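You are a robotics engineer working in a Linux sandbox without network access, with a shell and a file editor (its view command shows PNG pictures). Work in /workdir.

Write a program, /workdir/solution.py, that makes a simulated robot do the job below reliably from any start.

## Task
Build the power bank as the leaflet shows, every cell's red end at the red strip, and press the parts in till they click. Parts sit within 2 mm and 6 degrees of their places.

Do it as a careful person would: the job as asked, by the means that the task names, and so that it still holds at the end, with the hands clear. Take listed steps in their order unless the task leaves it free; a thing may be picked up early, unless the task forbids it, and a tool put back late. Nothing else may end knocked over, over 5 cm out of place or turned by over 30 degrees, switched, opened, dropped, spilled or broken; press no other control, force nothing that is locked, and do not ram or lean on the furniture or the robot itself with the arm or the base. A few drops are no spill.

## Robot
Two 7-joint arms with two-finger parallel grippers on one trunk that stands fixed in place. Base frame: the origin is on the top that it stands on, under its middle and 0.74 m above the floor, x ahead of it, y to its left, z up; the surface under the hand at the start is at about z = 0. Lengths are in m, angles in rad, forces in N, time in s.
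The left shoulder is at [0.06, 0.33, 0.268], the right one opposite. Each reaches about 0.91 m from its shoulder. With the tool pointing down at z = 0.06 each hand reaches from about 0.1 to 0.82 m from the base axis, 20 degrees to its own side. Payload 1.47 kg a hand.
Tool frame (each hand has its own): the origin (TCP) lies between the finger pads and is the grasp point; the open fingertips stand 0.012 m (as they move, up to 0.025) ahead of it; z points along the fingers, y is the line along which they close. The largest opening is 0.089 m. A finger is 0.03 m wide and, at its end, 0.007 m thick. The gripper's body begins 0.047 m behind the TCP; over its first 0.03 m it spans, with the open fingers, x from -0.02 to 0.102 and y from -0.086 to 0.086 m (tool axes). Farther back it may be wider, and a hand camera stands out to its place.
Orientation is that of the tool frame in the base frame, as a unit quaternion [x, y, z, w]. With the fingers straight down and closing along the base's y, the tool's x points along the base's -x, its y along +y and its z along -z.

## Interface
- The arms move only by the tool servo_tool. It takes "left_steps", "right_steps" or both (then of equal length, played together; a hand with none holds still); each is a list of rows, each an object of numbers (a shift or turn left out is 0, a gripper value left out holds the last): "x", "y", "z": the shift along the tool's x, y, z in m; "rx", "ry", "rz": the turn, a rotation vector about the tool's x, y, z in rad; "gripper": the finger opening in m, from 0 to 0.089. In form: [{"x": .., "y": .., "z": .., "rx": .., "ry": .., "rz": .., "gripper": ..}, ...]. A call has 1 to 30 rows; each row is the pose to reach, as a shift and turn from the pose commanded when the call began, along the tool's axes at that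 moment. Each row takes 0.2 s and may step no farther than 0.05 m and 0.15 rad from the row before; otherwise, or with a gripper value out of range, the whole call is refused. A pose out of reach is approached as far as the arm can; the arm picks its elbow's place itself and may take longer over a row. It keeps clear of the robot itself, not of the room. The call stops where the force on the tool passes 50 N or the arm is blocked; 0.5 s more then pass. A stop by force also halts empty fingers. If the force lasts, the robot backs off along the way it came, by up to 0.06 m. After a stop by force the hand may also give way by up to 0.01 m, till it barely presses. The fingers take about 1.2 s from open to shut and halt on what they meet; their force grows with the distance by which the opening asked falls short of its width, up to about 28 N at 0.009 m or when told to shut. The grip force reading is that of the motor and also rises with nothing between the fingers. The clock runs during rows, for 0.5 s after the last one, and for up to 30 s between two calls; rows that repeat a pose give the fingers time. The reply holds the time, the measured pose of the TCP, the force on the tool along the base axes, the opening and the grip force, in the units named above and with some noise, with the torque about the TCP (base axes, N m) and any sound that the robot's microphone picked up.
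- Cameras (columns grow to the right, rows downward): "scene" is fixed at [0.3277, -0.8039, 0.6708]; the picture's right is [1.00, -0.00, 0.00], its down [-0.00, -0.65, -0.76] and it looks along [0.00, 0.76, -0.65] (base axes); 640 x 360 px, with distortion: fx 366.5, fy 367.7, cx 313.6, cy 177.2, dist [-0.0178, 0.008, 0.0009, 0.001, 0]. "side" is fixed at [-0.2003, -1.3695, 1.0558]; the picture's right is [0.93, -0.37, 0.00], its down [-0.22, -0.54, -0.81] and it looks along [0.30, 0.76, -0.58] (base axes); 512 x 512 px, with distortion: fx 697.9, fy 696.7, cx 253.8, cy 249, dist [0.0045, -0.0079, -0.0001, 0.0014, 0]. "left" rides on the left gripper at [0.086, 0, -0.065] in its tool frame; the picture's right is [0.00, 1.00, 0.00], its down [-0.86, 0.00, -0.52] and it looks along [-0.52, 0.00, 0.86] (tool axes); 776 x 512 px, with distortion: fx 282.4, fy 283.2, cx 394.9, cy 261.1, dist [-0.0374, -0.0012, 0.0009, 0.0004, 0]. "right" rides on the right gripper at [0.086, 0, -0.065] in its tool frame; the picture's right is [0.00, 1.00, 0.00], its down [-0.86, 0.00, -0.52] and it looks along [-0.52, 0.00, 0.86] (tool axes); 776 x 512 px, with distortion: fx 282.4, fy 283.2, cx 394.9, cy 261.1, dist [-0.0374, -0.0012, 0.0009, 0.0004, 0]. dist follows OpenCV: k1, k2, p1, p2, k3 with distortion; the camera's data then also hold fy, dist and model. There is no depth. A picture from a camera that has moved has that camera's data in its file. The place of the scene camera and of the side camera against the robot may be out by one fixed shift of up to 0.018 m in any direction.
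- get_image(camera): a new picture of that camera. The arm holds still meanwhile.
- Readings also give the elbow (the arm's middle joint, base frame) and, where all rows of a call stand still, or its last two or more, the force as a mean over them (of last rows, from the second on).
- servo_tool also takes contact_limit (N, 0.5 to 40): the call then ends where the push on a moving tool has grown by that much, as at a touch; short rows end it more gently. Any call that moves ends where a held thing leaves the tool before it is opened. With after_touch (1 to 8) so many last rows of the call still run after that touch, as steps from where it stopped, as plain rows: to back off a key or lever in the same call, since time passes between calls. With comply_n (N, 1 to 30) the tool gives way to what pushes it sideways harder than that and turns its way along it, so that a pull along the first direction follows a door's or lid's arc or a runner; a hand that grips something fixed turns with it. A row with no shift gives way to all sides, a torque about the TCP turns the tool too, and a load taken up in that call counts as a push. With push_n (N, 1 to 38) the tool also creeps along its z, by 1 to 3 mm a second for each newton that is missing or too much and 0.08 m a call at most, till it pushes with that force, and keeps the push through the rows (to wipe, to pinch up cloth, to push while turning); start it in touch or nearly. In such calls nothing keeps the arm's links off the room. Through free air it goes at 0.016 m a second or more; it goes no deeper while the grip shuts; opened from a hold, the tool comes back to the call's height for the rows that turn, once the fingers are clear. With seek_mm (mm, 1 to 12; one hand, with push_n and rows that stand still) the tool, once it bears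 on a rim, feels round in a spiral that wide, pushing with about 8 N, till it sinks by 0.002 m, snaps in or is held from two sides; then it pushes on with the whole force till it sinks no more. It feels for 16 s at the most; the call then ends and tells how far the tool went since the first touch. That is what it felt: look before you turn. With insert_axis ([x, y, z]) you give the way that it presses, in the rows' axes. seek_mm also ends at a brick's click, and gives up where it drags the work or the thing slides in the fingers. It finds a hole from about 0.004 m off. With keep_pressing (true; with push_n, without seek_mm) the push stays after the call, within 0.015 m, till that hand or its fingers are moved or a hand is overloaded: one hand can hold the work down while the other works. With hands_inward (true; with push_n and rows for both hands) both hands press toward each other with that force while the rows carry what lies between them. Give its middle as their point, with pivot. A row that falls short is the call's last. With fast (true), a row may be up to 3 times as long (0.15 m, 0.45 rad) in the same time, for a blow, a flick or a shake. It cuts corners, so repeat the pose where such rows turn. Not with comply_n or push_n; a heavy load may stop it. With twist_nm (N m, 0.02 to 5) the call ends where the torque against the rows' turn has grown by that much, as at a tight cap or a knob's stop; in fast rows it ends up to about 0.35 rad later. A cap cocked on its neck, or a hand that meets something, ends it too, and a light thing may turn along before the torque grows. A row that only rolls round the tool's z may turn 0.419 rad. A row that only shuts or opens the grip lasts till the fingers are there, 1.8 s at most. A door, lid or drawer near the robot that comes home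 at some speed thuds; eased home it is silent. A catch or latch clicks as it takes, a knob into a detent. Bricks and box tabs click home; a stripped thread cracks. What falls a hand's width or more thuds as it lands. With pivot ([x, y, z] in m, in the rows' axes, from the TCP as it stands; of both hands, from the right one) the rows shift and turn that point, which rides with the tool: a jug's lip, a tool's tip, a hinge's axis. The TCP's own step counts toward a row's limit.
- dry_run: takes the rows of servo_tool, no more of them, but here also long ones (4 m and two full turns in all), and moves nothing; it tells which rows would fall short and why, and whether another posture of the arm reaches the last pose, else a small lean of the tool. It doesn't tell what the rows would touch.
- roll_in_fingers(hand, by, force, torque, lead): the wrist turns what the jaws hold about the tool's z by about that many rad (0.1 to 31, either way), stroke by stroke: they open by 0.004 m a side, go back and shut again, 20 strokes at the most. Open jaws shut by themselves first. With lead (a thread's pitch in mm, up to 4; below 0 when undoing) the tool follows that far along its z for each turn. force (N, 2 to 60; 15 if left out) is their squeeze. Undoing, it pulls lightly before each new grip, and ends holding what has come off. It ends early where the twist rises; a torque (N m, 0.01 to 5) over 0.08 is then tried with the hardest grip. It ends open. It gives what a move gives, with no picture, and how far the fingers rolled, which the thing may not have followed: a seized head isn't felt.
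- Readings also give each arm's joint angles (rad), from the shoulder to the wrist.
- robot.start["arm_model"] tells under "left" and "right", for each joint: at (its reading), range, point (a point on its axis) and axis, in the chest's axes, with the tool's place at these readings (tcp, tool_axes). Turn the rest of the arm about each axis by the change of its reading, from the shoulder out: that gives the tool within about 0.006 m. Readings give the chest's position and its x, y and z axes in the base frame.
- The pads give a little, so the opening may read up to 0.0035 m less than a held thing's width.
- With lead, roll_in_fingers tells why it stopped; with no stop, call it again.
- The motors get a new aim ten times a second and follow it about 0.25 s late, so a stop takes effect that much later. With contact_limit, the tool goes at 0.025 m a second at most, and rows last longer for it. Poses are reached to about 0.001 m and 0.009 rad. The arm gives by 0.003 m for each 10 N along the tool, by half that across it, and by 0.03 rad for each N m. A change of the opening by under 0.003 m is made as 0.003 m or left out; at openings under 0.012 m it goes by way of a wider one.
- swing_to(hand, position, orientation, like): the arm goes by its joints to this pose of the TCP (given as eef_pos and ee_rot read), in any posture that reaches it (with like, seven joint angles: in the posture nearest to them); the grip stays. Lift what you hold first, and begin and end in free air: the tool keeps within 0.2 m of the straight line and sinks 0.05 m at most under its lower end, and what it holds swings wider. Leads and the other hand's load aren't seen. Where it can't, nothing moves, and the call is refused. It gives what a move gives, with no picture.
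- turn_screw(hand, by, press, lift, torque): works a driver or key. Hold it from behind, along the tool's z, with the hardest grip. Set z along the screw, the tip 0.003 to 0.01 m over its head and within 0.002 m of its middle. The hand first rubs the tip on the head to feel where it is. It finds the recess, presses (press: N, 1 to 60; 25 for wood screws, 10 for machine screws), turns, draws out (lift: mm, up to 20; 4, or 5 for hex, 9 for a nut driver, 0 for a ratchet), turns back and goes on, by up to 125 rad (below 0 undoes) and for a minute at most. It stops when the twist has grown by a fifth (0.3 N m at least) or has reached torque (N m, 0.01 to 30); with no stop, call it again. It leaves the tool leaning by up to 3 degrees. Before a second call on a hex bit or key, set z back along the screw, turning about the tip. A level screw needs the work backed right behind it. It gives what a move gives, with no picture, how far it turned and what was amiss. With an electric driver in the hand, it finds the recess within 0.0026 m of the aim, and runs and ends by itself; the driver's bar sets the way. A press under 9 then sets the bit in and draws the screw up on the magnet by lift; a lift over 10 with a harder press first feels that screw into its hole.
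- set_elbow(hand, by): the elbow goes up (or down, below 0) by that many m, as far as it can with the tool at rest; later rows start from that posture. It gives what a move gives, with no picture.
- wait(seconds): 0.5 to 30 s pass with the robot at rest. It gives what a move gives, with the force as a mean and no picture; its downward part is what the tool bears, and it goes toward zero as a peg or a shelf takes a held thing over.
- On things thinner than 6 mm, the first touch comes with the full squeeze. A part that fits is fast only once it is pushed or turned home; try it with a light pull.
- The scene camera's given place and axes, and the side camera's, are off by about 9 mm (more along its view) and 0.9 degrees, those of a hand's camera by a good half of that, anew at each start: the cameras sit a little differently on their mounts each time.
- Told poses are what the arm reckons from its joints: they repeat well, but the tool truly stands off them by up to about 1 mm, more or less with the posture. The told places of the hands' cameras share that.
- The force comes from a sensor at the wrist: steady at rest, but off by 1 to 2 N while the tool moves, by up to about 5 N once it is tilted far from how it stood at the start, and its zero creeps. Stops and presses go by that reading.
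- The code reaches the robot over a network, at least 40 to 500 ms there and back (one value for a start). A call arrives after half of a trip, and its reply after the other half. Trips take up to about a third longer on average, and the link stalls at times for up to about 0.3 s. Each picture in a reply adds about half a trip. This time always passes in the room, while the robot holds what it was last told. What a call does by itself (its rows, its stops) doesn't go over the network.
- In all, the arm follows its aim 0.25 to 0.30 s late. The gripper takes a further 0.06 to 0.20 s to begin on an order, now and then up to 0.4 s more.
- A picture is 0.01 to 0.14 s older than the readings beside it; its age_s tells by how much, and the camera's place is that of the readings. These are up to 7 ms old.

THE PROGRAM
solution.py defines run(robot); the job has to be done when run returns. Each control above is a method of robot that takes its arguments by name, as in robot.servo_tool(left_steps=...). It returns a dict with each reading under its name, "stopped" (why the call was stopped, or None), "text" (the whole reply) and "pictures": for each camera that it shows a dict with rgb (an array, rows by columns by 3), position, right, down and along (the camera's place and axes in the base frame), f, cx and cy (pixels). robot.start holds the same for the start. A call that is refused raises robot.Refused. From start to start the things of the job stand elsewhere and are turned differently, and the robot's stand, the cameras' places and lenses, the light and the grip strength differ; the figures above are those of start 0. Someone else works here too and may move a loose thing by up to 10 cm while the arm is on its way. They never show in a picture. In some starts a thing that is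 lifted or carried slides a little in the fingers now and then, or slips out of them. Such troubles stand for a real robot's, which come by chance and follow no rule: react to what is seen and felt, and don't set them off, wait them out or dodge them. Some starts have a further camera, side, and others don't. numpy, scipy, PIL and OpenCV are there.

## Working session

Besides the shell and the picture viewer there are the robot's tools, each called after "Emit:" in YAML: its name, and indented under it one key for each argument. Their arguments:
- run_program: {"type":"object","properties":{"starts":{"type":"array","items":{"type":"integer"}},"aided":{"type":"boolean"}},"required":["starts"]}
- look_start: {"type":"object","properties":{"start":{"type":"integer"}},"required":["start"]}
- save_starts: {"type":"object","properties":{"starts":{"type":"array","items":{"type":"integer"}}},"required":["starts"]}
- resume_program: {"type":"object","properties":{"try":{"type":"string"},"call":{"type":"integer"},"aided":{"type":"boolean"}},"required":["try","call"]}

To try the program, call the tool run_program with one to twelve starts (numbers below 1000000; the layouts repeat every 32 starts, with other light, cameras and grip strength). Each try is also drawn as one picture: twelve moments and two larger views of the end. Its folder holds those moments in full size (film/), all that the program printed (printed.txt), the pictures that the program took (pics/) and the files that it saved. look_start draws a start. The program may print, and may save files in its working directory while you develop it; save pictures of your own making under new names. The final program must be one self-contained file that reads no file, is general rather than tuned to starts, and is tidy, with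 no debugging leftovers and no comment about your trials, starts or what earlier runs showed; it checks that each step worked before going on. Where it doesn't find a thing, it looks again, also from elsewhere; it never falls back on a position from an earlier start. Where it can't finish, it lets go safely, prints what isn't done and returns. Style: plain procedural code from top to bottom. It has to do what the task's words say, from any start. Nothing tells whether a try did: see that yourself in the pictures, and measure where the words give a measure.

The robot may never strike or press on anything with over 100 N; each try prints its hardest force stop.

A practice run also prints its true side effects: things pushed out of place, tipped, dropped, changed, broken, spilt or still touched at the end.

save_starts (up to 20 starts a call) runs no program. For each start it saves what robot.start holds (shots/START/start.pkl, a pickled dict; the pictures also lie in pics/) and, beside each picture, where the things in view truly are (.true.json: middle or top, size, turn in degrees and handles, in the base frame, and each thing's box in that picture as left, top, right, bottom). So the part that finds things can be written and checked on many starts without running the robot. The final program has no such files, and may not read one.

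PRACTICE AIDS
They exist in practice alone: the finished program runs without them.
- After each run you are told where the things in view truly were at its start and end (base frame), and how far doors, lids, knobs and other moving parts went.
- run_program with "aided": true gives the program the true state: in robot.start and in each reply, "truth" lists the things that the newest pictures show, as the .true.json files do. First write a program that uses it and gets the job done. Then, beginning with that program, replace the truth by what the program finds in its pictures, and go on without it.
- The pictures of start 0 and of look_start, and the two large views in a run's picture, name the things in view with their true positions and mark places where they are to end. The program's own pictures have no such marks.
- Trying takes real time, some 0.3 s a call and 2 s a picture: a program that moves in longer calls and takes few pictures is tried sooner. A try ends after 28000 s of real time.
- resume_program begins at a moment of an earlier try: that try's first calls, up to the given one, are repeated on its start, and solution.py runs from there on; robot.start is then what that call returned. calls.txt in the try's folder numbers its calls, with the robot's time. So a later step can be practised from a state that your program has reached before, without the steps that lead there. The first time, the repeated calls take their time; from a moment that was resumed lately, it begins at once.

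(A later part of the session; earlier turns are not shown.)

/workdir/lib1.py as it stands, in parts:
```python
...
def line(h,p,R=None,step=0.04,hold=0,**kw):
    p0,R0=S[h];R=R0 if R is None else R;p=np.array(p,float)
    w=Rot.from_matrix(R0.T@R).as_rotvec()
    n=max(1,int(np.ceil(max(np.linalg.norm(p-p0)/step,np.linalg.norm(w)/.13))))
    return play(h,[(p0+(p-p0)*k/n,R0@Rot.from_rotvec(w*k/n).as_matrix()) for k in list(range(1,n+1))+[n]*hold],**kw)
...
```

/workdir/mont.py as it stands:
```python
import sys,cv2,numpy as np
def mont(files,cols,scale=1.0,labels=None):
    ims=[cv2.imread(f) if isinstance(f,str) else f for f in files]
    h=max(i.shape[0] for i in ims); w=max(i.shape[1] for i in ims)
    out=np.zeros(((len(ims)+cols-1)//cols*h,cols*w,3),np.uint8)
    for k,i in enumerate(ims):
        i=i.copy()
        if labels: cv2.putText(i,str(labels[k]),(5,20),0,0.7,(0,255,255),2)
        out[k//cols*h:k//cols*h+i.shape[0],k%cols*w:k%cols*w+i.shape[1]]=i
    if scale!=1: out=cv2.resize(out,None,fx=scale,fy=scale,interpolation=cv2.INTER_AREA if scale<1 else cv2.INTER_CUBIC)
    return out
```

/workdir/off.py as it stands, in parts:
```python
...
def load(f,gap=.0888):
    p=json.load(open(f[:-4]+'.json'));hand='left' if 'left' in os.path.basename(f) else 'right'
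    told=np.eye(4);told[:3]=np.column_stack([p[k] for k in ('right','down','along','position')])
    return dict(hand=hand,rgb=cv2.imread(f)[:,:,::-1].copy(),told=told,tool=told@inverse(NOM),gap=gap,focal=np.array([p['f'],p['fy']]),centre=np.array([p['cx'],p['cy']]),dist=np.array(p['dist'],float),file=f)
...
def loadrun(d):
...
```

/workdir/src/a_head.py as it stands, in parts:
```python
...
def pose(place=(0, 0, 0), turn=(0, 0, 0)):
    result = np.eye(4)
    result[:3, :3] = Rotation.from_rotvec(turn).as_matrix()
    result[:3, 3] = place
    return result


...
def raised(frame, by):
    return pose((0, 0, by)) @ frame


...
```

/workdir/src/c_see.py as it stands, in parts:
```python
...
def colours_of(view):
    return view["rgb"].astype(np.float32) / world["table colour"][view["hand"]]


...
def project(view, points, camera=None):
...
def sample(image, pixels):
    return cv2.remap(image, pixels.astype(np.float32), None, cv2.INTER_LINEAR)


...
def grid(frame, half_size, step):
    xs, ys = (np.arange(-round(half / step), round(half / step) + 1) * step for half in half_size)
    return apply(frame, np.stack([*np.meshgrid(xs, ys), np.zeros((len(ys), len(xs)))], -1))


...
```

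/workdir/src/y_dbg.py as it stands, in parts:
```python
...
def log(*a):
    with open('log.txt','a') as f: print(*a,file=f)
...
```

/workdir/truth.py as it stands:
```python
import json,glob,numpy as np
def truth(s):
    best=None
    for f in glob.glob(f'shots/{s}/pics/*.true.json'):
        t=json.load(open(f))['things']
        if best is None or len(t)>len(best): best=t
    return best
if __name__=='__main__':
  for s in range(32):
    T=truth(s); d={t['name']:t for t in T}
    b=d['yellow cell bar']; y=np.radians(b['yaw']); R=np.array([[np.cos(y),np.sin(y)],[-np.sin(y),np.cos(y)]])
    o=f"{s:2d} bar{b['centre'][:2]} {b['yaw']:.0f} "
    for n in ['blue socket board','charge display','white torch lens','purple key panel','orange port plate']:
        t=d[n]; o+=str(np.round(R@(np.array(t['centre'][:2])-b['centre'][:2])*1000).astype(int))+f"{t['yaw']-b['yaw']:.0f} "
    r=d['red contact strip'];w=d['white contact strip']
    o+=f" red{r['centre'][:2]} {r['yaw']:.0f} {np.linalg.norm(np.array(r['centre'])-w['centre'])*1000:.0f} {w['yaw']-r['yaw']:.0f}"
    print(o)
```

View /workdir/start0/pics/000_right.png

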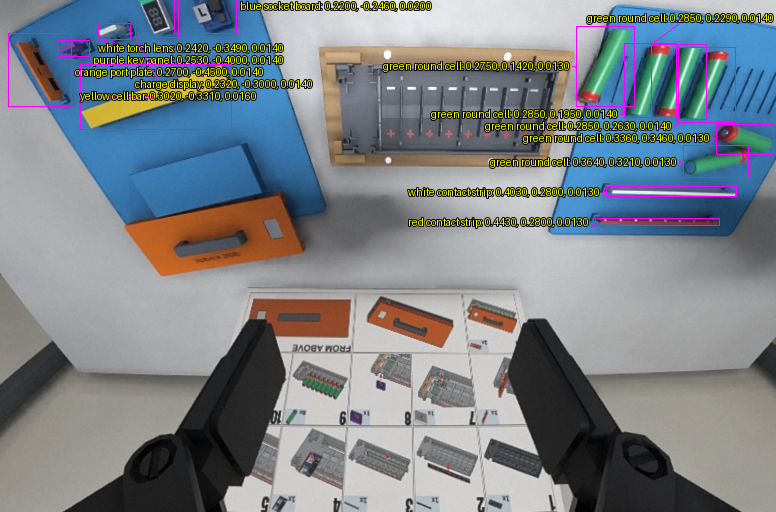

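```bash
cd /workdir; cat off.py ed.py show.py st.py mkres.py mkdrops.py sd.py; ls runs; ls runs/027* | head; python3 - <<'E'
import json
t=json.load(open('shots/0/pics/000_scene.true.json')) if __import__('os').path.exists('shots/0/pics/000_scene.true.json') else None
print(str(t)[:3000])
E
```

```text
import glob,json,re,os,sys,time,pickle
for f in ('a_head','k_things','b_arm','c_see','d_case','e_fit','f_look','g_plan','h_work'):
    if os.path.exists(f'/workdir/src/{f}.py'): exec(open(f'/workdir/src/{f}.py').read())
from mont import mont
from truth import truth
np.set_printoptions(precision=1,suppress=True,linewidth=220)
NOM=np.eye(4);_a=np.radians(31.0)
def load(f,gap=.0888):
    p=json.load(open(f[:-4]+'.json'));hand='left' if 'left' in os.path.basename(f) else 'right'
    told=np.eye(4);told[:3]=np.column_stack([p[k] for k in ('right','down','along','position')])
    return dict(hand=hand,rgb=cv2.imread(f)[:,:,::-1].copy(),told=told,tool=told@inverse(NOM),gap=gap,focal=np.array([p['f'],p['fy']]),centre=np.array([p['cx'],p['cy']]),dist=np.array(p['dist'],float),file=f)
_s=pickle.load(open('/workdir/shots/7/start.pkl','rb'));_p=_s['pictures']['right']
_t=np.eye(4);_t[:3]=np.column_stack([_p[k] for k in ('right','down','along','position')])
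NOM=inverse(pose(_s['right_eef_pos'],Rotation.from_quat(_s['right_ee_rot']).as_rotvec()))@_t
def pics(d): return [f for f in sorted(glob.glob(d+'/pics/*t.png')) if '000_' not in f]
def bgr(v): return np.ascontiguousarray(v['rgb'][...,::-1])
NAMES={'red c':'red strip','white c':'white strip','blue':'board','charge':'display','orange':'plate','white t':'lens','purple':'key','green':'cell','yellow':'bar'}
def tposes(T):
    out=[]
    for t in T or []:
        n=[v for k,v in NAMES.items() if t['name'].startswith(k)]
        if n: out.append((n[0],flat(*t['centre'][:2],t['centre'][2] if n[0]=='cell' else THINGS[n[0]]['heights'][0]*MM,np.radians(t['yaw']))))
    return out
def loadrun(d):
    V=pickle.load(open(d+'/views.pkl','rb'));F=pics(d)
    for v,f in zip(V,F): v['rgb']=cv2.imread(f)[:,:,::-1].copy();v['file']=f
    V=V[:len(F)]
    world['mount']={h:np.zeros(6) for h in HANDS}
    world['table colour']={h:table_colour([v for v in V[:8] if v['hand']==h]) for h in HANDS}
    for v in V: world['mount'][v['hand']]=v['mount']
    if d in DATA:
        if not os.path.exists(d+'/cal.pkl'):
            jig=find('jig',V[:8],(.28,0),(.2,.5))[0];C={}
            for h in HANDS:
                W=[v for v in V[8:18] if v['hand']==h]
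                c=max((fit_case(W[0],fit_case(W[0],flat(*jig[:2,3],0,yaw_of(jig)+t),.014)[0],.003) for t in (0,np.pi)),key=lambda f:len(f[1]))[0]
                C[h]=calibrate(h,[(v,*fit_case(v,c,.003)[1:]) for v in W],c)
            pickle.dump((world['mount'],C),open(d+'/cal.pkl','wb'))
        world['mount'],world['case']=pickle.load(open(d+'/cal.pkl','rb'))
    return V
DATA=['runs/018_start26']+sorted(glob.glob('runs/019_*'))
def crop(v,P,half=50,k=3,gain=150):
    u=project(v,P[:3,3]).round().astype(int);i=np.clip(colours_of(v)*gain,0,255).astype(np.uint8)[...,::-1]
    i=cv2.copyMakeBorder(i,300,300,300,300,0)[300+u[1]-half:300+u[1]+half,300+u[0]-half:300+u[0]+half]
    return cv2.resize(i,None,fx=k,fy=k,interpolation=cv2.INTER_CUBIC),lambda p:(p-u+half+.5)*k-.5
LAST={}
def note_fit(name,seen,targets,P): LAST.update(seen=seen,targets=targets,P=P)
def drawfit(i,half=60,k=3,centre=None):
    v,_,_,pts,ac=LAST['seen'][i];t,sharp=LAST['targets'][i];P=LAST['P']
    im,f=crop(v,P if centre is None else centre,half,k);im=np.ascontiguousarray(im);px=project(v,apply(P,pts));e=t-(px*ac).sum(1)
    for p,a,ee,s in zip(px,ac,e,sharp):
        cv2.circle(im,tuple((f(p)*16).astype(int)),20,(0,255,0) if s and abs(ee)<1.3 else (0,0,255),-1,cv2.LINE_AA,4)
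    return im
SC=[]
def note_score(n,s,P): SC.append(s)
def drop(e):
    world['table colour']=e['tc'];world['mount']=e['mount'];v=e['views'][0];world['case']=v['case'];world['jig']=('jig',raised(v['case'][v['hand']],.013));world['loose']=list(v['loose']);world['built']=[];world['front']=world['jig'][1][0,3]+.08
    return [dict(v,rgb=cv2.imread(v['file'])[:,:,::-1].copy()) for v in e['views']]
def sub(f,a,b,n=None):
    s=open('/workdir/src/'+f).read();assert a in s,(f,a)
    open('/workdir/src/'+f,'w').write(s.replace(a,b))
def between(f,a,b,new):
    s=open('/workdir/src/'+f).read();i=s.index(a);j=s.index(b,i) if b else len(s)
    open('/workdir/src/'+f,'w').write(s[:i]+new+s[j:])
from off import *
# show.py run cols half k view[:x,y,z]...   crops round the fingertips (or round a case point)
d=glob.glob('runs/%s*'%sys.argv[1])[0];V=loadrun(d);cols,half,k=int(sys.argv[2]),int(sys.argv[3]),float(sys.argv[4]);ims=[];lab=[]
for a in sys.argv[5:]:
    n,_,w=a.partition(':');v=V[int(n)]
    P=v['tool']@pose((0,0,.03)) if not w else v['plan']['part'][1] if w=='p' else v['case'][v['hand']]@pose(np.array(eval(w))*MM)
    im,_=crop(v,P,half,k,255);im=np.clip((im/255.)**.7*235,0,255).astype(np.uint8);ims.append(im);lab.append(n+' '+v['tag'])
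cv2.imwrite('v/m1.png',mont(ims,cols,1,lab))
import sys,glob,re,collections
rows=collections.defaultdict(list)
for pat in sys.argv[2:]:
  for d in sorted(glob.glob('runs/%s*'%pat)):
    name=None;cur=None
    for l in open(d+'/notes.txt'):
        m=re.match(r'plan (.*?) call \d+ t\d+ (\w+) cost \S+ w (\S+) p(\S+)',l)
        if m: name=m[1];tag='%s %s w%s p%s'%(d.split('start')[1],m[2][0],m[3],m[4])
        m=re.match(r'  case (\d+) \[(.*?)\]',l)
        if m: cur=[tag,'n'+m[1],'[%s]'%' '.join(m[2].split())];rows[name].append(cur)
        m=re.match(r'  held \[(.*?)\] s(\S+)',l)
        if m: v=m[1].split();cur.append('h[%s %s %s] s%s |'%(v[0],v[2],v[5],m[2]))
        m=re.match(r'  in \[.*?\] above (\S+) \[(.*?)\]',l)
        if m: v=m[2].split();cur.append('(%s,%s)%s'%(v[0],v[1],v[2]))
        m=re.match(r'  press .* proud (\S+) then (\S+) F (\d+) clicks (\d)',l)
        if m and cur: cur.append('P%s F%s c%s'%(m[1],m[3],m[4]))
for n in sys.argv[1].split(','):
    n=n.replace('_',' ');print('==',n)
    for r in rows[n]: print(' '.join(r)[:200])
from off import *
import base64
# mkres.py run call : state as of the last view at or before that call
d=glob.glob('runs/%s*'%sys.argv[1])[0];call=int(sys.argv[2]);V=loadrun(d);W=[v for v in V if v['call']<=call];v=W[-1]
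post={h:0 for h in HANDS}
for l in open(d+'/log.txt'):
    m=re.match(r' swing (\d+) (\w) t\d+ (\[.*?\])',l)
    if m and int(m[1])<=call:
        h='left' if m[2]=='l' else 'right';q=eval(m[3]);post[h]=0 if abs(q[2])<1.2 else int(np.sign(q[2]*-OUTER_SIDE[h]))
S={'mount':{h:[w for w in W if w['hand']==h][-1]['mount'] for h in HANDS},'table colour':world['table colour'],'case':v['case'],'built':v['built'],'loose':v['loose'],'posture':post,
   'parked':{h:h!=v['hand'] for h in HANDS},'front':v['case']['left'][0,3]+.08,'jig':('jig',raised(v['case']['left'],.013))}
for h in HANDS:
    if not S['mount'][h].any(): S['mount'][h]=world['mount'][h]
def plain(x):
    if isinstance(x,np.ndarray): return ('ARR',x.tolist(),str(x.dtype))
    if isinstance(x,dict): return {k:plain(y) for k,y in x.items()}
    if isinstance(x,(list,tuple)): return type(x)(plain(y) for y in x)
    if isinstance(x,np.generic): return x.item()
    return x
open('src/t_res.py','w').write('''
inf=np.inf
def unplain(x):
    if isinstance(x,tuple) and len(x)==3 and isinstance(x[0],str) and x[0]=='ARR': return np.array(x[1],x[2])
    if isinstance(x,dict): return {k:unplain(y) for k,y in x.items()}
    if isinstance(x,(list,tuple)): return type(x)(unplain(y) for y in x)
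    return x
STATE=unplain(%r)
PLAN=unplain(%r)
def resume(robot):
    CALLS[0]=%d
    world.update(STATE,robot=_Spy(robot),reply=robot.start,clicks=0,aim={})
    for h in HANDS: world['aim'][h]=measured(h)
'''%(plain(S),plain(v['plan']),call))
print(post,v['tag'],len(v['built']))
from off import *
D=[]
for d in sorted(glob.glob('runs/027_*')):
    V=pickle.load(open(d+'/views.pkl','rb'));F=pics(d);W=loadrun(d)
    for l in open(d+'/notes.txt'):
        m=re.match(r'drop (.*?) \[(.*?)\] \[(.*?)\] (.*) view (\d+)',l)
        if not m: continue
        k=int(m[5]);vs=[dict(v) for v in W[k:k+4]]
        for v in vs: del v['rgb'];v.pop('plan')
        D.append(dict(run=d,name=m[1],at=np.array(m[2].split(),float)*MM,c=np.array(m[3].split(),float)*MM,info=m[4],views=vs,tc=dict(world['table colour']),mount=dict(world['mount'])))
    del W
pickle.dump(D,open('drops.pkl','wb'));print(len(D))
from off import *
D=pickle.load(open('drops.pkl','rb'));names=sys.argv[1].replace('_',' ').split(',');half=int(sys.argv[2]);k=float(sys.argv[3]);ims=[];lab=[]
for i,e in enumerate(D):
    if e['name'] not in names: continue
    V=drop(e)
    for v in (V[1],V[3]): ims.append(crop(v,pose(e['c']),half,k,170)[0]);lab.append('%d %s z%.0f'%(i,e['info'],e['c'][2]*1000))
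cv2.imwrite('v/m1.png',mont(ims,int(sys.argv[4]),1,lab))
003_start7
004_start7
005_start7
006_start7
007_start7
008_start8
009_start7
010_start7
011_start7
012_start7
013_start7
014_start7
015_start7
016_start24
016_start25
018_start26
019_start0
019_start1
019_start13
019_start15
019_start20
019_start23
019_start24
019_start30
019_start5
019_start8
019_start9
020_start8
021_start7
022_start7
023_start7
024_start0
024_start23
024_start30
024_start9
025_start0
026_start1
026_start10
026_start11
026_start12
026_start13
026_start14
026_start2
026_start3
026_start4
026_start5
026_start6
026_start8
027_start16
027_start17
027_start19
027_start20
027_start21
027_start22
runs/027_start16:
calls.txt
film
film.png
log.txt
notes.txt
pics
printed.txt
solution.py
views.pkl
{'time_s': 0.0, 'things': [{'name': 'red contact strip', 'centre': [0.443, 0.28, 0.013], 'size': [0.17, 0.004, 0.017], 'yaw': -90.0, 'tilt': 0, 'foot_top_z': [0.004, 0.021], 'box': [339, 100, 344, 127]}, {'name': 'white contact strip', 'centre': [0.403, 0.28, 0.013], 'size': [0.17, 0.004, 0.017], 'yaw': -90.0, 'tilt': 0, 'foot_top_z': [0.004, 0.021], 'box': [328, 100, 332, 127]}, {'name': 'orange port plate', 'centre': [0.27, -0.45, 0.014], 'size': [0.003, 0.058, 0.019], 'yaw': -78.0, 'tilt': 0, 'foot_top_z': [0.004, 0.023], 'box': [258, 311, 291, 324]}, {'name': 'white torch lens', 'centre': [0.242, -0.349, 0.014], 'size': [0.02, 0.004, 0.019], 'yaw': -78.0, 'tilt': 0, 'foot_top_z': [0.004, 0.023], 'box': [263, 264, 266, 276]}, {'name': 'purple key panel', 'centre': [0.253, -0.4, 0.014], 'size': [0.02, 0.004, 0.019], 'yaw': -78.0, 'tilt': 0, 'foot_top_z': [0.004, 0.023], 'box': [266, 286, 269, 300]}, {'name': 'green round cell', 'centre': [0.161, 0.461, 0.009], 'size': [0.018, 0.065, 0.018], 'yaw': 31.0, 'tilt':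 0, 'foot_top_z': [0.0, 0.018], 'box': [257, 82, 268, 91]}, {'name': 'green round cell', 'centre': [0.171, 0.411, 0.009], 'size': [0.018, 0.065, 0.018], 'yaw': 131.0, 'tilt': 3, 'foot_top_z': [0.0, 0.019], 'box': [255, 89, 272, 99]}, {'name': 'green round cell', 'centre': [0.336, 0.346, 0.013], 'size': [0.018, 0.065, 0.018], 'yaw': -10.0, 'tilt': 146, 'foot_top_z': [0.0, 0.026], 'box': [305, 95, 314, 109]}, {'name': 'green round cell', 'centre': [0.364, 0.321, 0.013], 'size': [0.018, 0.065, 0.018], 'yaw': 15.0, 'tilt': 11, 'foot_top_z': [0.002, 0.024], 'box': [313, 99, 323, 112]}, {'name': 'green round cell', 'centre': [0.285, 0.263, 0.014], 'size': [0.018, 0.065, 0.018], 'yaw': 90.0, 'tilt': 0, 'foot_top_z': [0.004, 0.023], 'box': [284, 111, 304, 117]}, {'name': 'green round cell', 'centre': [0.285, 0.229, 0.014], 'size': [0.018, 0.065, 0.018], 'yaw': -90.0, 'tilt': 0, 'foot_top_z': [0.004, 0.023], 'box': [284, 117, 304, 123]}, {'name': 'green round cell', 'centre': [0.285, 0.195, 0.014], 'size': [0.018, 0.065, 0.018], 'yaw': 90.0, 'tilt': 0, 'foot_top_z': [0.004, 0.023], 'box': [283, 123, 304, 128]}, {'name': 'green round cell', 'centre': [0.275, 0.142, 0.013], 'size': [0.018, 0.065, 0.018], 'yaw': -104.0, 'tilt': 11, 'foot_top_z': [0.002, 0.024], 'box': [279, 131, 300, 139]}, {'name': 'blue socket board', 'centre': [0.22, -0.246, 0.02], 'size': [0.028, 0.05, 0.011], 'yaw': -78.0, 'tilt': 0, 'foot_top_z': [0.014, 0.025], 'box': [247, 224, 271, 238]}, {'name': 'charge display', 'centre': [0.232, -0.3, 0.014], 'size': [0.018, 0.028, 0.008], 'yaw': -78.0, 'tilt': 0, 'foot_top_z': [0.01, 0.018], 'box': [254, 246, 268, 257]}, {'name': 'yellow cell bar', 'centre': [0.302, -0.331, 0.016], 'size': [0.176, 0.018, 0.003], 'yaw': -78.0, 'tilt': 0, 'foot_top_z': [0.014, 0.017], 'box':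 [283, 230, 307, 301]}]}
```

```bash
cd /workdir; export OMP_NUM_THREADS=1; cat src/t_x.py; python3 - <<'E'
import pickle,numpy as np
D=pickle.load(open('drops.pkl','rb'))
np.set_printoptions(precision=0,suppress=True)
for n in sorted({e['name'] for e in D}):
    print(n,'; '.join('%d d%.0f z%.0f %s'%(i,np.linalg.norm((e['c']-e['at'])[:2])*1000,e['c'][2]*1000,e['info']) for i,e in enumerate(D) if e['name']==n))
E
grep -h -B1 -A1 "left the tool" runs/02[4-6]*/log.txt | grep "left the tool" | cut -c1-150
```

```text
def run(robot):
    start_up(robot);find_case();find_loose_parts()
    rng=np.random.default_rng(int(abs(world['case']['left'][0,3])*1e7)%100000)
    seats={n:pose(np.multiply(p,MM)) for n,p in STEPS[::-1]}
    for name in ['red strip','white strip','board','display','plate','lens','key','cell','cell','bar','cover']:
        try:
            plan=choose_grasp(name,seats[name],0.01)
            if plan is None: continue
            TAG[0]='';inspect(plan);plan=choose_grasp(name,seats[name],0.01)
            if plan is None or distance(plan['hover'],world['aim'][plan['hand']])>.1: continue
            hand=plan['hand'];LASTPLAN[0]=plan
            if not can_reach(hand,sum(approach(plan),[])): continue
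            world['loose']=[p for p in world['loose'] if p is not plan['part']]
            if take(plan):
                s=world['case'][hand]@seats[name]@inverse(plan['held']);way=arc(hand,raised(s,TRAVEL_HEIGHT-s[2,3]))
                k=int(np.clip(rng.uniform(.15,1.15),0,.999)*len(way));play(hand,way[:k+1])
                if name!='cover' and rng.random()<.55:
                    ax=np.array([1.,0,0]) if rng.random()<.7 else np.array([0,1.,0])
                    move(hand,raised(world['aim'][hand],.02)@pose(turn=ax*rng.choice([-1,1])*rng.uniform(.4,.8)*(.4 if ax[1] and 'strip' in name else 1)))
                set_fingers(hand,.089)
            at=measured(hand)[:3,3];rise(hand,.14);move(hand,pointing_down(*world['aim'][hand][:3,3],yaw_of(world['aim'][hand])))
            TAG[0]='first '+name;take_view(hand)
            t=true_of(name,at*(1,1,0));c=np.array(t['centre']) if t else at
            if np.linalg.norm((c-at)[:2])>.2: c=at
            note('drop',name,at*1000,c*1000,t and (t['yaw'],t.get('tilt')),'view',len(_VIEWS))
            c=c+rng.normal(0,.012,3)
            hand=min(HANDS,key=lambda h:abs(np.linalg.norm(c[:2]-SHOULDER[h])-.42))
            r,b=to_polar(hand,pointing_down(*c,0),0)[:2];TAG[0]='drop '+name
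            for tw in (-2.3,-.8,.8,2.3):
                travel(hand,from_polar(hand,np.clip(r,.26,.66),b,.11,tw),.089,0);take_view(hand)
        except robot.Refused as e: note('refused',e);break
    for h in HANDS: park(h)
bar 8 d14 z10 (-94.0, 3); 19 d24 z19 (-114.0, 12); 30 d1 z36 (-90.0, 0); 41 d22 z42 (-82.0, 133); 52 d18 z31 (-89.0, 3); 63 d14 z12 (-103.0, 9)
board 2 d24 z30 (-90.0, 25); 12 d12 z24 (-127.0, 13); 23 d2 z10 (-113.0, 0); 34 d10 z28 (-81.0, 19); 45 d19 z6 (-103.0, 0); 56 d7 z8 (-91.0, 8)
cell 6 d5 z38 (-148.0, 126); 7 d34 z38 (-148.0, 127); 17 d28 z35 (-86.0, 40); 18 d37 z9 (101.0, 124); 28 d1 z24 (-90.0, 11); 29 d101 z24 (-90.0, 11); 39 d1 z13 (83.0, 12); 40 d3 z34 (-98.0, 39); 50 d43 z14 (-90.0, 0); 51 d13 z33 (-108.0, 36); 61 d58 z9 (82.0, 28); 62 d24 z9 (82.0, 6)
cover 9 d0 z122 None; 20 d0 z126 None; 31 d0 z109 None; 42 d0 z120 None; 53 d0 z115 None; 64 d0 z111 None
display 3 d28 z8 (76.0, 180); 13 d87 z8 (-5.0, 180); 24 d2 z4 (-117.0, 0); 35 d20 z31 (-50.0, 82); 46 d19 z15 (-93.0, 8); 57 d53 z11 (79.0, 12)
key 5 d29 z10 (23.0, 90); 16 d43 z6 (-60.0, 90); 27 d66 z14 (-47.0, 90); 38 d1 z14 (-94.0, 0); 49 d28 z6 (-86.0, 90); 60 d6 z6 (-124.0, 90)
lens 4 d107 z14 (-96.0, 0); 15 d5 z2 (-92.0, 90); 26 d122 z2 (-61.0, 90); 37 d47 z25 (6.0, 90); 48 d13 z9 (-133.0, 102); 59 d21 z14 (-35.0, 0)
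plate 14 d21 z30 (142.0, 94); 25 d130 z2 (145.0, 90); 36 d1 z14 (-91.0, 0); 47 d56 z2 (-14.0, 90); 58 d55 z6 (1.0, 90)
red strip 0 d0 z13 (-85.0, 0); 10 d17 z5 (-92.0, 90); 21 d30 z6 (-93.0, 90); 32 d5 z25 (-90.0, 3); 43 d7 z4 (-85.0, 90); 54 d62 z2 (-71.0, 90)
white strip 1 d25 z27 (-94.0, 90); 11 d3 z13 (-90.0, 20); 22 d87 z7 (-68.0, 92); 33 d11 z35 (-88.0, 15); 44 d0 z36 (-90.0, 2); 55 d2 z36 (-90.0, 2)
!! 146 right  stopped in row 17 (right hand): the held thing left the tool; the commanded pose is now the measured one
!! 167 right  stopped in row 3 (right hand): the held thing left the tool; the commanded pose is now the measured one
!! 463 left  stopped in row 1 (left hand): the held thing left the tool; the commanded pose is now the measured one
!! 629 left  stopped in row 24 (left hand): the held thing left the tool; the commanded pose is now the measured one
!! 429 right  stopped in row 3 (right hand): the held thing left the tool; the commanded pose is now the measured one
!! 739 right  stopped in row 6 (right hand): the held thing left the tool; the commanded pose is now the measured one
!! 294 left  stopped in row 11 (left hand): the held thing left the tool; the commanded pose is now the measured one
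!! 296 right  stopped in row 3 (right hand): the held thing left the tool; the commanded pose is now the measured one
!! 335 left  stopped in row 1 (left hand): the held thing left the tool; the commanded pose is now the measured one
```

```bash
cd /workdir; for f in runs/02[4-6]*/log.txt; do if grep -q "left the tool" $f; then echo "== $f"; python3 - $f <<'E'
import sys,re
L=open(sys.argv[1]).read().split('\n')
for i,l in enumerate(L):
    if l.startswith(' mv') and 'left the tool' in l:
        p=[x for x in L[:i] if x.startswith('plan')][-1];print(p[:110])
        for x in [x for x in L[i-7:i+1] if x.startswith(' mv')][-5:]:
            m=re.match(r' mv (\d+) (\w) t(\d+) at (\[.*?\]).*op (\S+)(.*) q ',x);print('    ',m[1],'t'+m[3],m[4],m[5],m[6][:60])
E
fi; done; grep -c "" runs/026_start11/calls.txt; sed -n 290,297p runs/026_start11/calls.txt | cut -c1-200
```

```text
== runs/024_start23/log.txt
== runs/024_start9/log.txt
== runs/026_start10/log.txt
== runs/026_start11/log.txt
== runs/026_start2/log.txt
== runs/026_start8/log.txt
818
290 483.0 s servo_tool
291 485.2 s servo_tool
292 486.2 s servo_tool
293 487.4 s servo_tool
294 489.4 s servo_tool
295 490.6 s servo_tool
296 493.6 s servo_tool
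297 494.6 s servo_tool
```

```bash
cd /workdir; python3 - <<'E'
import sys,re,glob
for f in sorted(glob.glob('runs/02[4-6]*/log.txt')):
  L=open(f).read().split('\n')
  for i,l in enumerate(L):
    if l.startswith('!!') and 'left the tool' in l:
        p=[x for x in L[:i] if x.startswith('plan')][-1];print(f[5:18],p[:100],l[22:42])
        for x in [x for x in L[i-9:i+1] if x.startswith(' mv')][-4:]:
            m=re.match(r' mv (\d+) (\w) t(\d+) at (\[.*?\]).*op (\S+)(.*)',x);print('    ',m[1],'t'+m[3],m[4],m[5],m[6][:30])
E
```

```text
024_start23/l plan display call 137 t315 right cost 0.4 w 28 p-1  [  82.3 -621.2   18.1] r293 tw0.5 lean 0.00 0.00 in row 17 (right han
     143 t324 [  82.8 -622.7   69.2] 28.1    
     144 t326 [  82.3 -621.5  114.4] 28.1    
     145 t333 [ 252.6 -480.   110.9] 28.1    
     146 t336 [ 271.8 -374.1  109.7] 0.0   STOP 
024_start9/lo plan plate call 160 t330 right cost 0.2 w 3 p0  [ 251.4 -634.5   21.8] r360 tw0.8 lean 0.00 0.00 in row 3 (right hand
     164 t336 [ 251.8 -634.8   39.1] 15.2  {'contact_limit': 5}  
     165 t338 [ 251.7 -634.7   39.2] 2.8    
     166 t340 [ 251.9 -634.8   69.2] 2.8    
     167 t342 [ 251.3 -633.8  114.5] 0.0   STOP 
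026_start10/l plan cell call 456 t668 left cost 0.2 w 65 p0  [178.3 664.7   8.2] r355 tw-1.9 lean 0.00 0.00 n row 1 (left hand):
     460 t673 [178.2 665.8  26. ] 76.8  {'contact_limit': 5}   q -1.3
     461 t675 [178.2 665.7  26.2] 64.8     q -1.3 0.1 0.1 2.7 -0.0 0.
     462 t677 [177.9 665.9  55.5] 61.9     q -1.3 -0.0 0.1 2.7 0.0 0.
     463 t677 [178.2 665.   59.4] 10.8   STOP  q -1.3 -0.0 0.1 2.7 0.
026_start10/l plan cell call 620 t909 left cost 1.1 w 65 p1  [ 49.9 474.6   7.2] r144 tw-0.2 lean 0.03 0.14 n row 24 (left hand)
     626 t917 [ 50.3 477.9  54.3] 64.8     q 0.1 0.4 -1.9 2.8 -2.7 -0
     627 t919 [ 48.7 522.6  98.9] 64.8     q 0.0 0.4 -1.8 2.6 -2.7 -0
     628 t920 [ 49.1 523.  109.4] 64.8     q 0.1 0.4 -1.9 2.6 -2.7 -0
     629 t925 [226.  491.2 110. ] 7.2   STOP  q 0.8 0.3 -1.7 2.5 -2.
026_start11/l plan key call 422 t640 right cost 0.2 w 4 p1  [ 122.3 -594.5   22.3] r272 tw-0.6 lean 0.00 0.00 in row 3 (right hand
     426 t645 [ 122.8 -594.6   41.4] 15.9  {'contact_limit': 5}   q -2.5
     427 t646 [ 122.8 -594.6   41.4] 4.1     q -2.5 0.9 1.5 2.6 1.9 -1.
     428 t648 [ 122.2 -594.3   71.8] 4.1     q -2.6 0.9 1.7 2.6 2.0 -1.
     429 t650 [ 122.5 -594.1  115.7] 0.0   STOP  q -2.7 0.9 1.8 2.5 2.1
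026_start11/l plan cell call 733 t1105 right cost 6.6 w 18.4 p1  [  65.2 -206.4    6.4] r124 tw-0.1 lean 0.01 0.28 in row 6 (right hand
     736 t1108 [  66.  -191.    57.9] 30.5     q 0.2 0.4 1.5 2.7 2.7 -0.8
     737 t1110 [  65.6 -199.2   28.9] 30.5  {'contact_limit': 5}   q 0.4 
     738 t1112 [  65.4 -199.5   29.4] 18.1     q 0.4 0.4 1.3 2.7 2.6 -0.7
     739 t1114 [  65.3 -199.2   58.9] 0.0   STOP  q 0.1 0.4 1.6 2.7 2.7 
026_start2/lo plan cell call 285 t474 left cost 0.2 w 65 p0  [320.2 335.2  12.6] r260 tw-1.7 lean 0.00 0.00 n row 11 (left hand)
     291 t483 [319.9 334.6  59.5] 64.9     q 0.3 -0.4 -0.4 3.0 -0.3 0
     292 t485 [320.5 335.3 104.4] 64.9     q 0.3 -0.6 -0.4 2.9 -0.3 0
     293 t486 [320.2 335.1 110.3] 64.9     q 0.3 -0.6 -0.3 2.9 -0.3 0
     294 t488 [323.3  79.7 109.2] 23.1   STOP  q 0.7 -0.2 0.1 2.6 0.0
026_start8/lo plan cell call 287 t448 right cost 0.2 w 65 p1  [277.  -49.3  13.1] r355 tw-2.4 lean 0.00 0.00 in row 3 (right hand
     293 t457 [277.  -49.5  59.8] 64.8     q -0.0 0.7 1.2 2.2 2.3 -0.
     294 t458 [276.9 -48.9 105. ] 64.8     q -0.1 0.7 1.3 2.1 2.4 -1.
     295 t459 [277.7 -49.3 109.9] 64.8     q -0.1 0.7 1.4 2.1 2.4 -1.
     296 t460 [ 318.8 -124.5  110.4] 48.4   STOP  q -0.4 0.6 1.4 2.2 2.4
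026_start8/lo plan cell call 327 t501 left cost 0.4 w 65 p0  [274.   16.2  13.5] r380 tw-0.5 lean 0.00 0.00 n row 1 (left hand):
     332 t508 [274.4  15.7  30.5] 65.2     q 0.8 0.1 0.2 2.6 -0.0 0.4
     333 t510 [273.8  16.6  60.6] 65.2     q 0.8 0.0 0.2 2.6 -0.0 0.5
     334 t511 [273.9  16.1 105.4] 65.2     q 0.8 -0.1 0.2 2.5 0.0 0.7
     335 t512 [274.1  15.8 106.3] 38.4   STOP  q 0.8 -0.1 0.2 2.5 0.0
```

```bash
cd /workdir; export OMP_NUM_THREADS=1; python3 sd.py lens,key 32 3 8
```

```text
(no output)
```

View /workdir/v/m1.png

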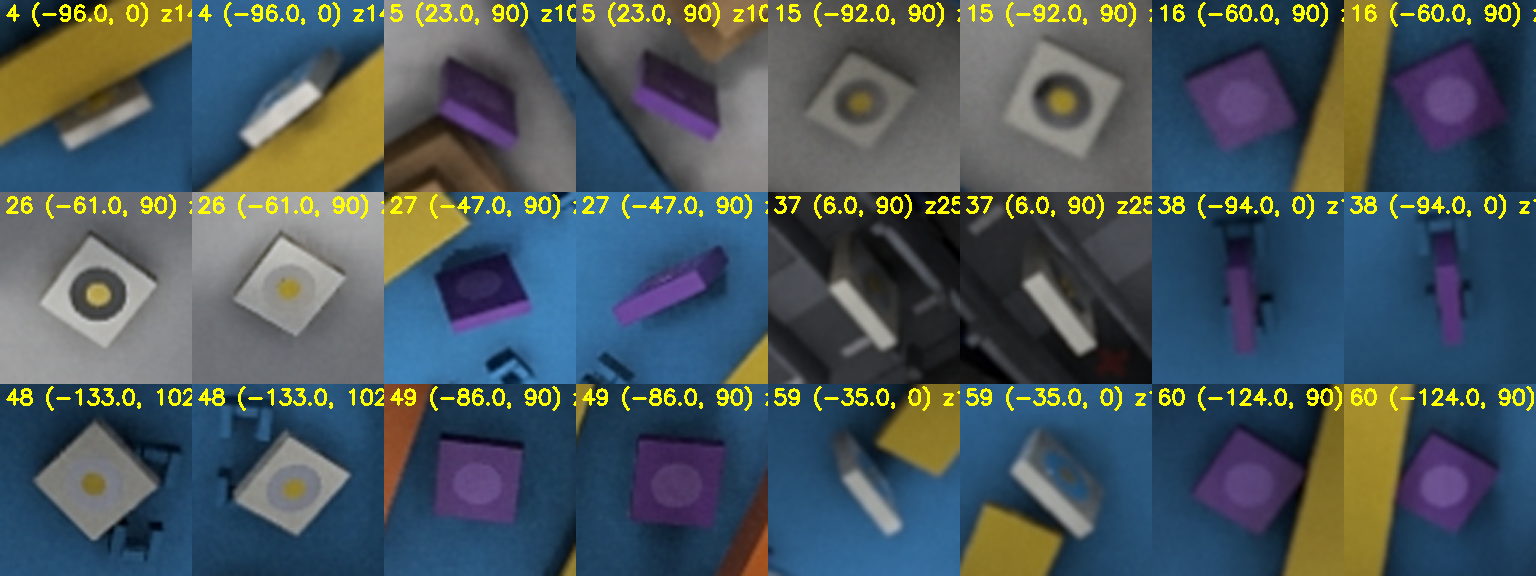

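```bash
cd /workdir; export OMP_NUM_THREADS=1; python3 sd.py white_strip 128 1.25 4; cp v/m1.png v/m2.png; python3 sd.py display,plate 42 2.3 8
```

```text
(no output)
```

View /workdir/v/m2.png

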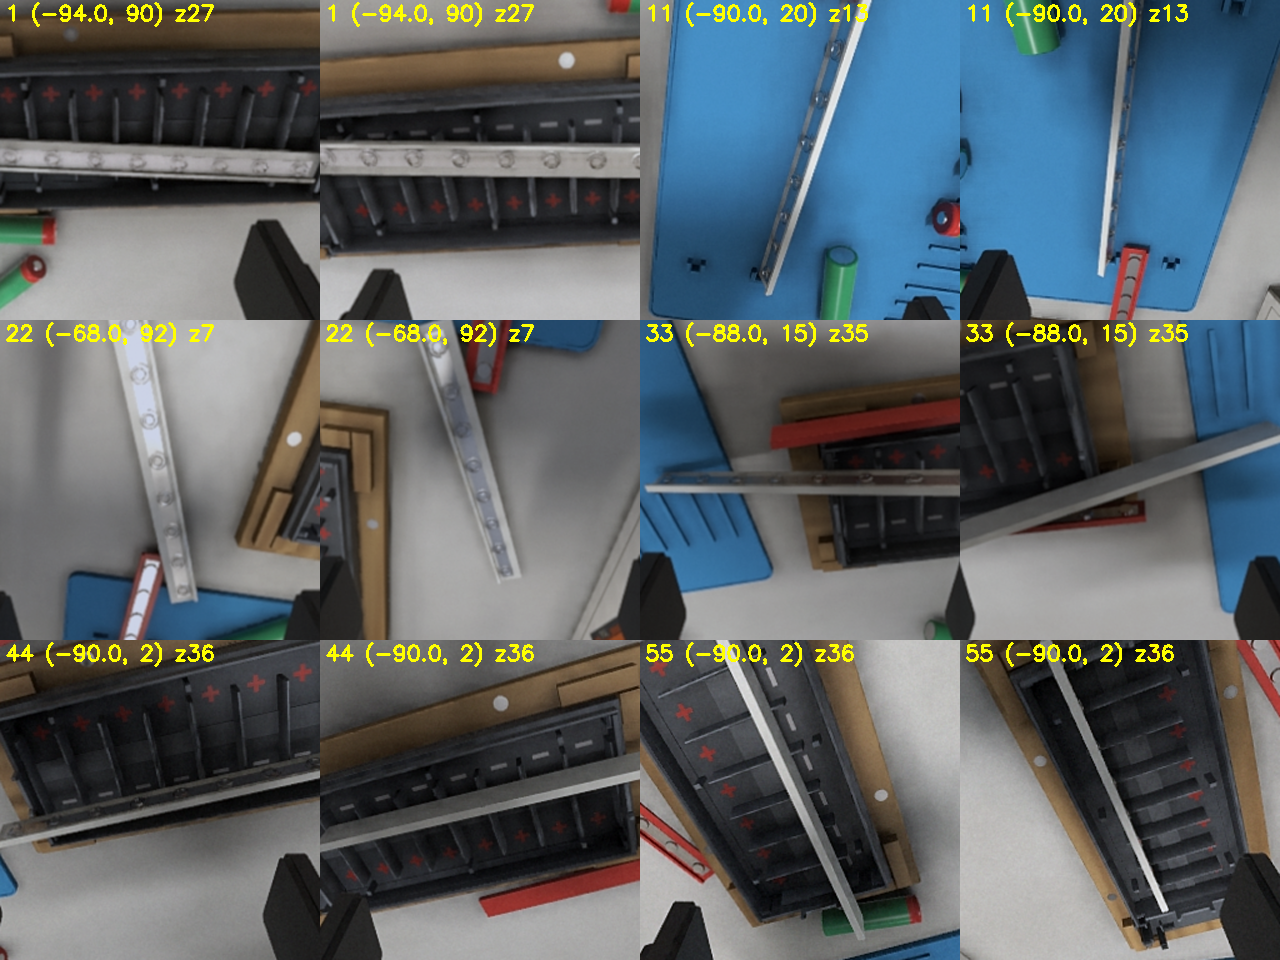

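View /workdir/v/m1.png

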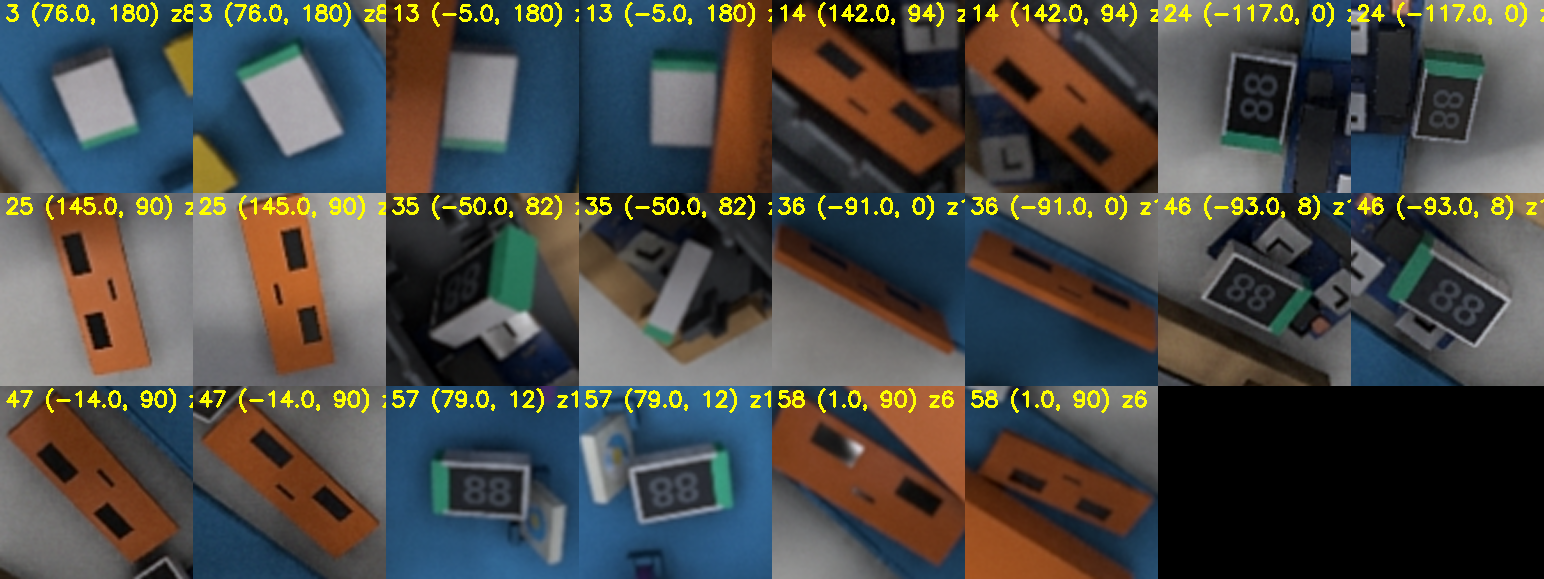

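```bash
cd /workdir; export OMP_NUM_THREADS=1; cat > rect.py <<'E'
from off import *
V=loadrun('runs/026_start13');W=V[8:18];c=W[-1]['case']
ims=[]
for z in (.030,.024):
    acc=[]
    for v in W[1:5]+W[6:]:
        P=grid(raised(c[v['hand']],z),(.13,.06),.00018);px=project(v,P);im=sample(colours_of(v),px);acc.append(im)
    im=np.median(acc,0);im=(np.clip(im*1.6,0,1)**.7*255).astype(np.uint8)[::-1,:,::-1].copy()
    for x in range(-120,121,20): cv2.putText(im,str(x),(int((x+130)/.18)-10,12),0,.45,(0,0,255),1);cv2.line(im,(int((x+130)/.18),14),(int((x+130)/.18),24),(0,0,255))
    for y in range(-50,51,10): cv2.putText(im,str(y),(12,int((60-y)/.18)+4),0,.45,(0,0,255),1);cv2.line(im,(0,int((60-y)/.18)),(10,int((60-y)/.18)),(0,0,255))
    ims.append(im)
cv2.imwrite('v/m1.png',ims[0])
E
python3 rect.py
```

```text
(no output)
```

View /workdir/v/m1.png

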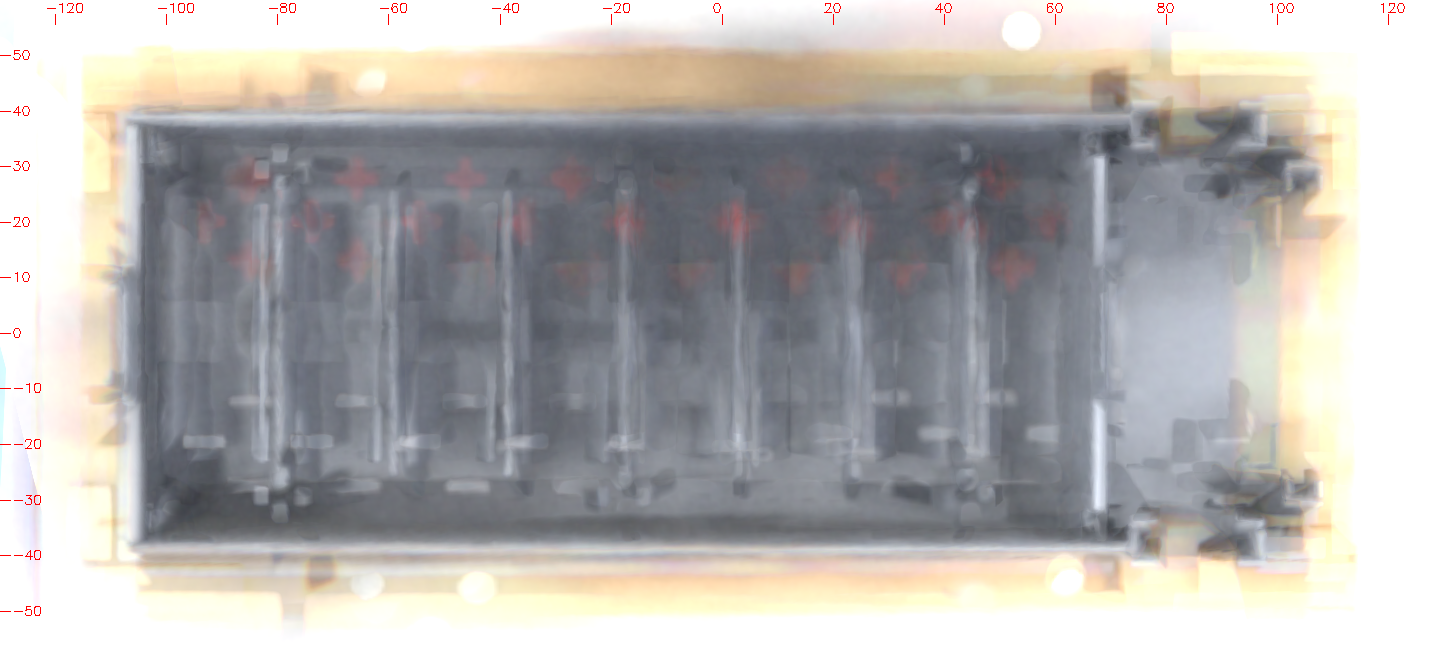

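```bash
cd /workdir; export OMP_NUM_THREADS=1; cat > rect.py <<'E'
from off import *
V=loadrun('runs/026_start13');W=V[8:18];c=W[-1]['case']
ims=[];zs=(.020,.022,.024,.026,.028)
for z in zs:
    acc=[]
    for v in W[1:5]+W[6:]:
        P=grid(raised(c[v['hand']],z)@pose((-.075,0,0)),(.028,.042),.00018);px=project(v,P);im=sample(colours_of(v),px);acc.append(im)
    im=np.mean(acc,0);im=(np.clip(im*2.2,0,1)**.8*255).astype(np.uint8)[::-1,:,::-1].copy()
    ims.append(im)
cv2.imwrite('v/m1.png',mont(ims,5,1,[str(z) for z in zs]))
E
python3 rect.py
```

```text
(no output)
```

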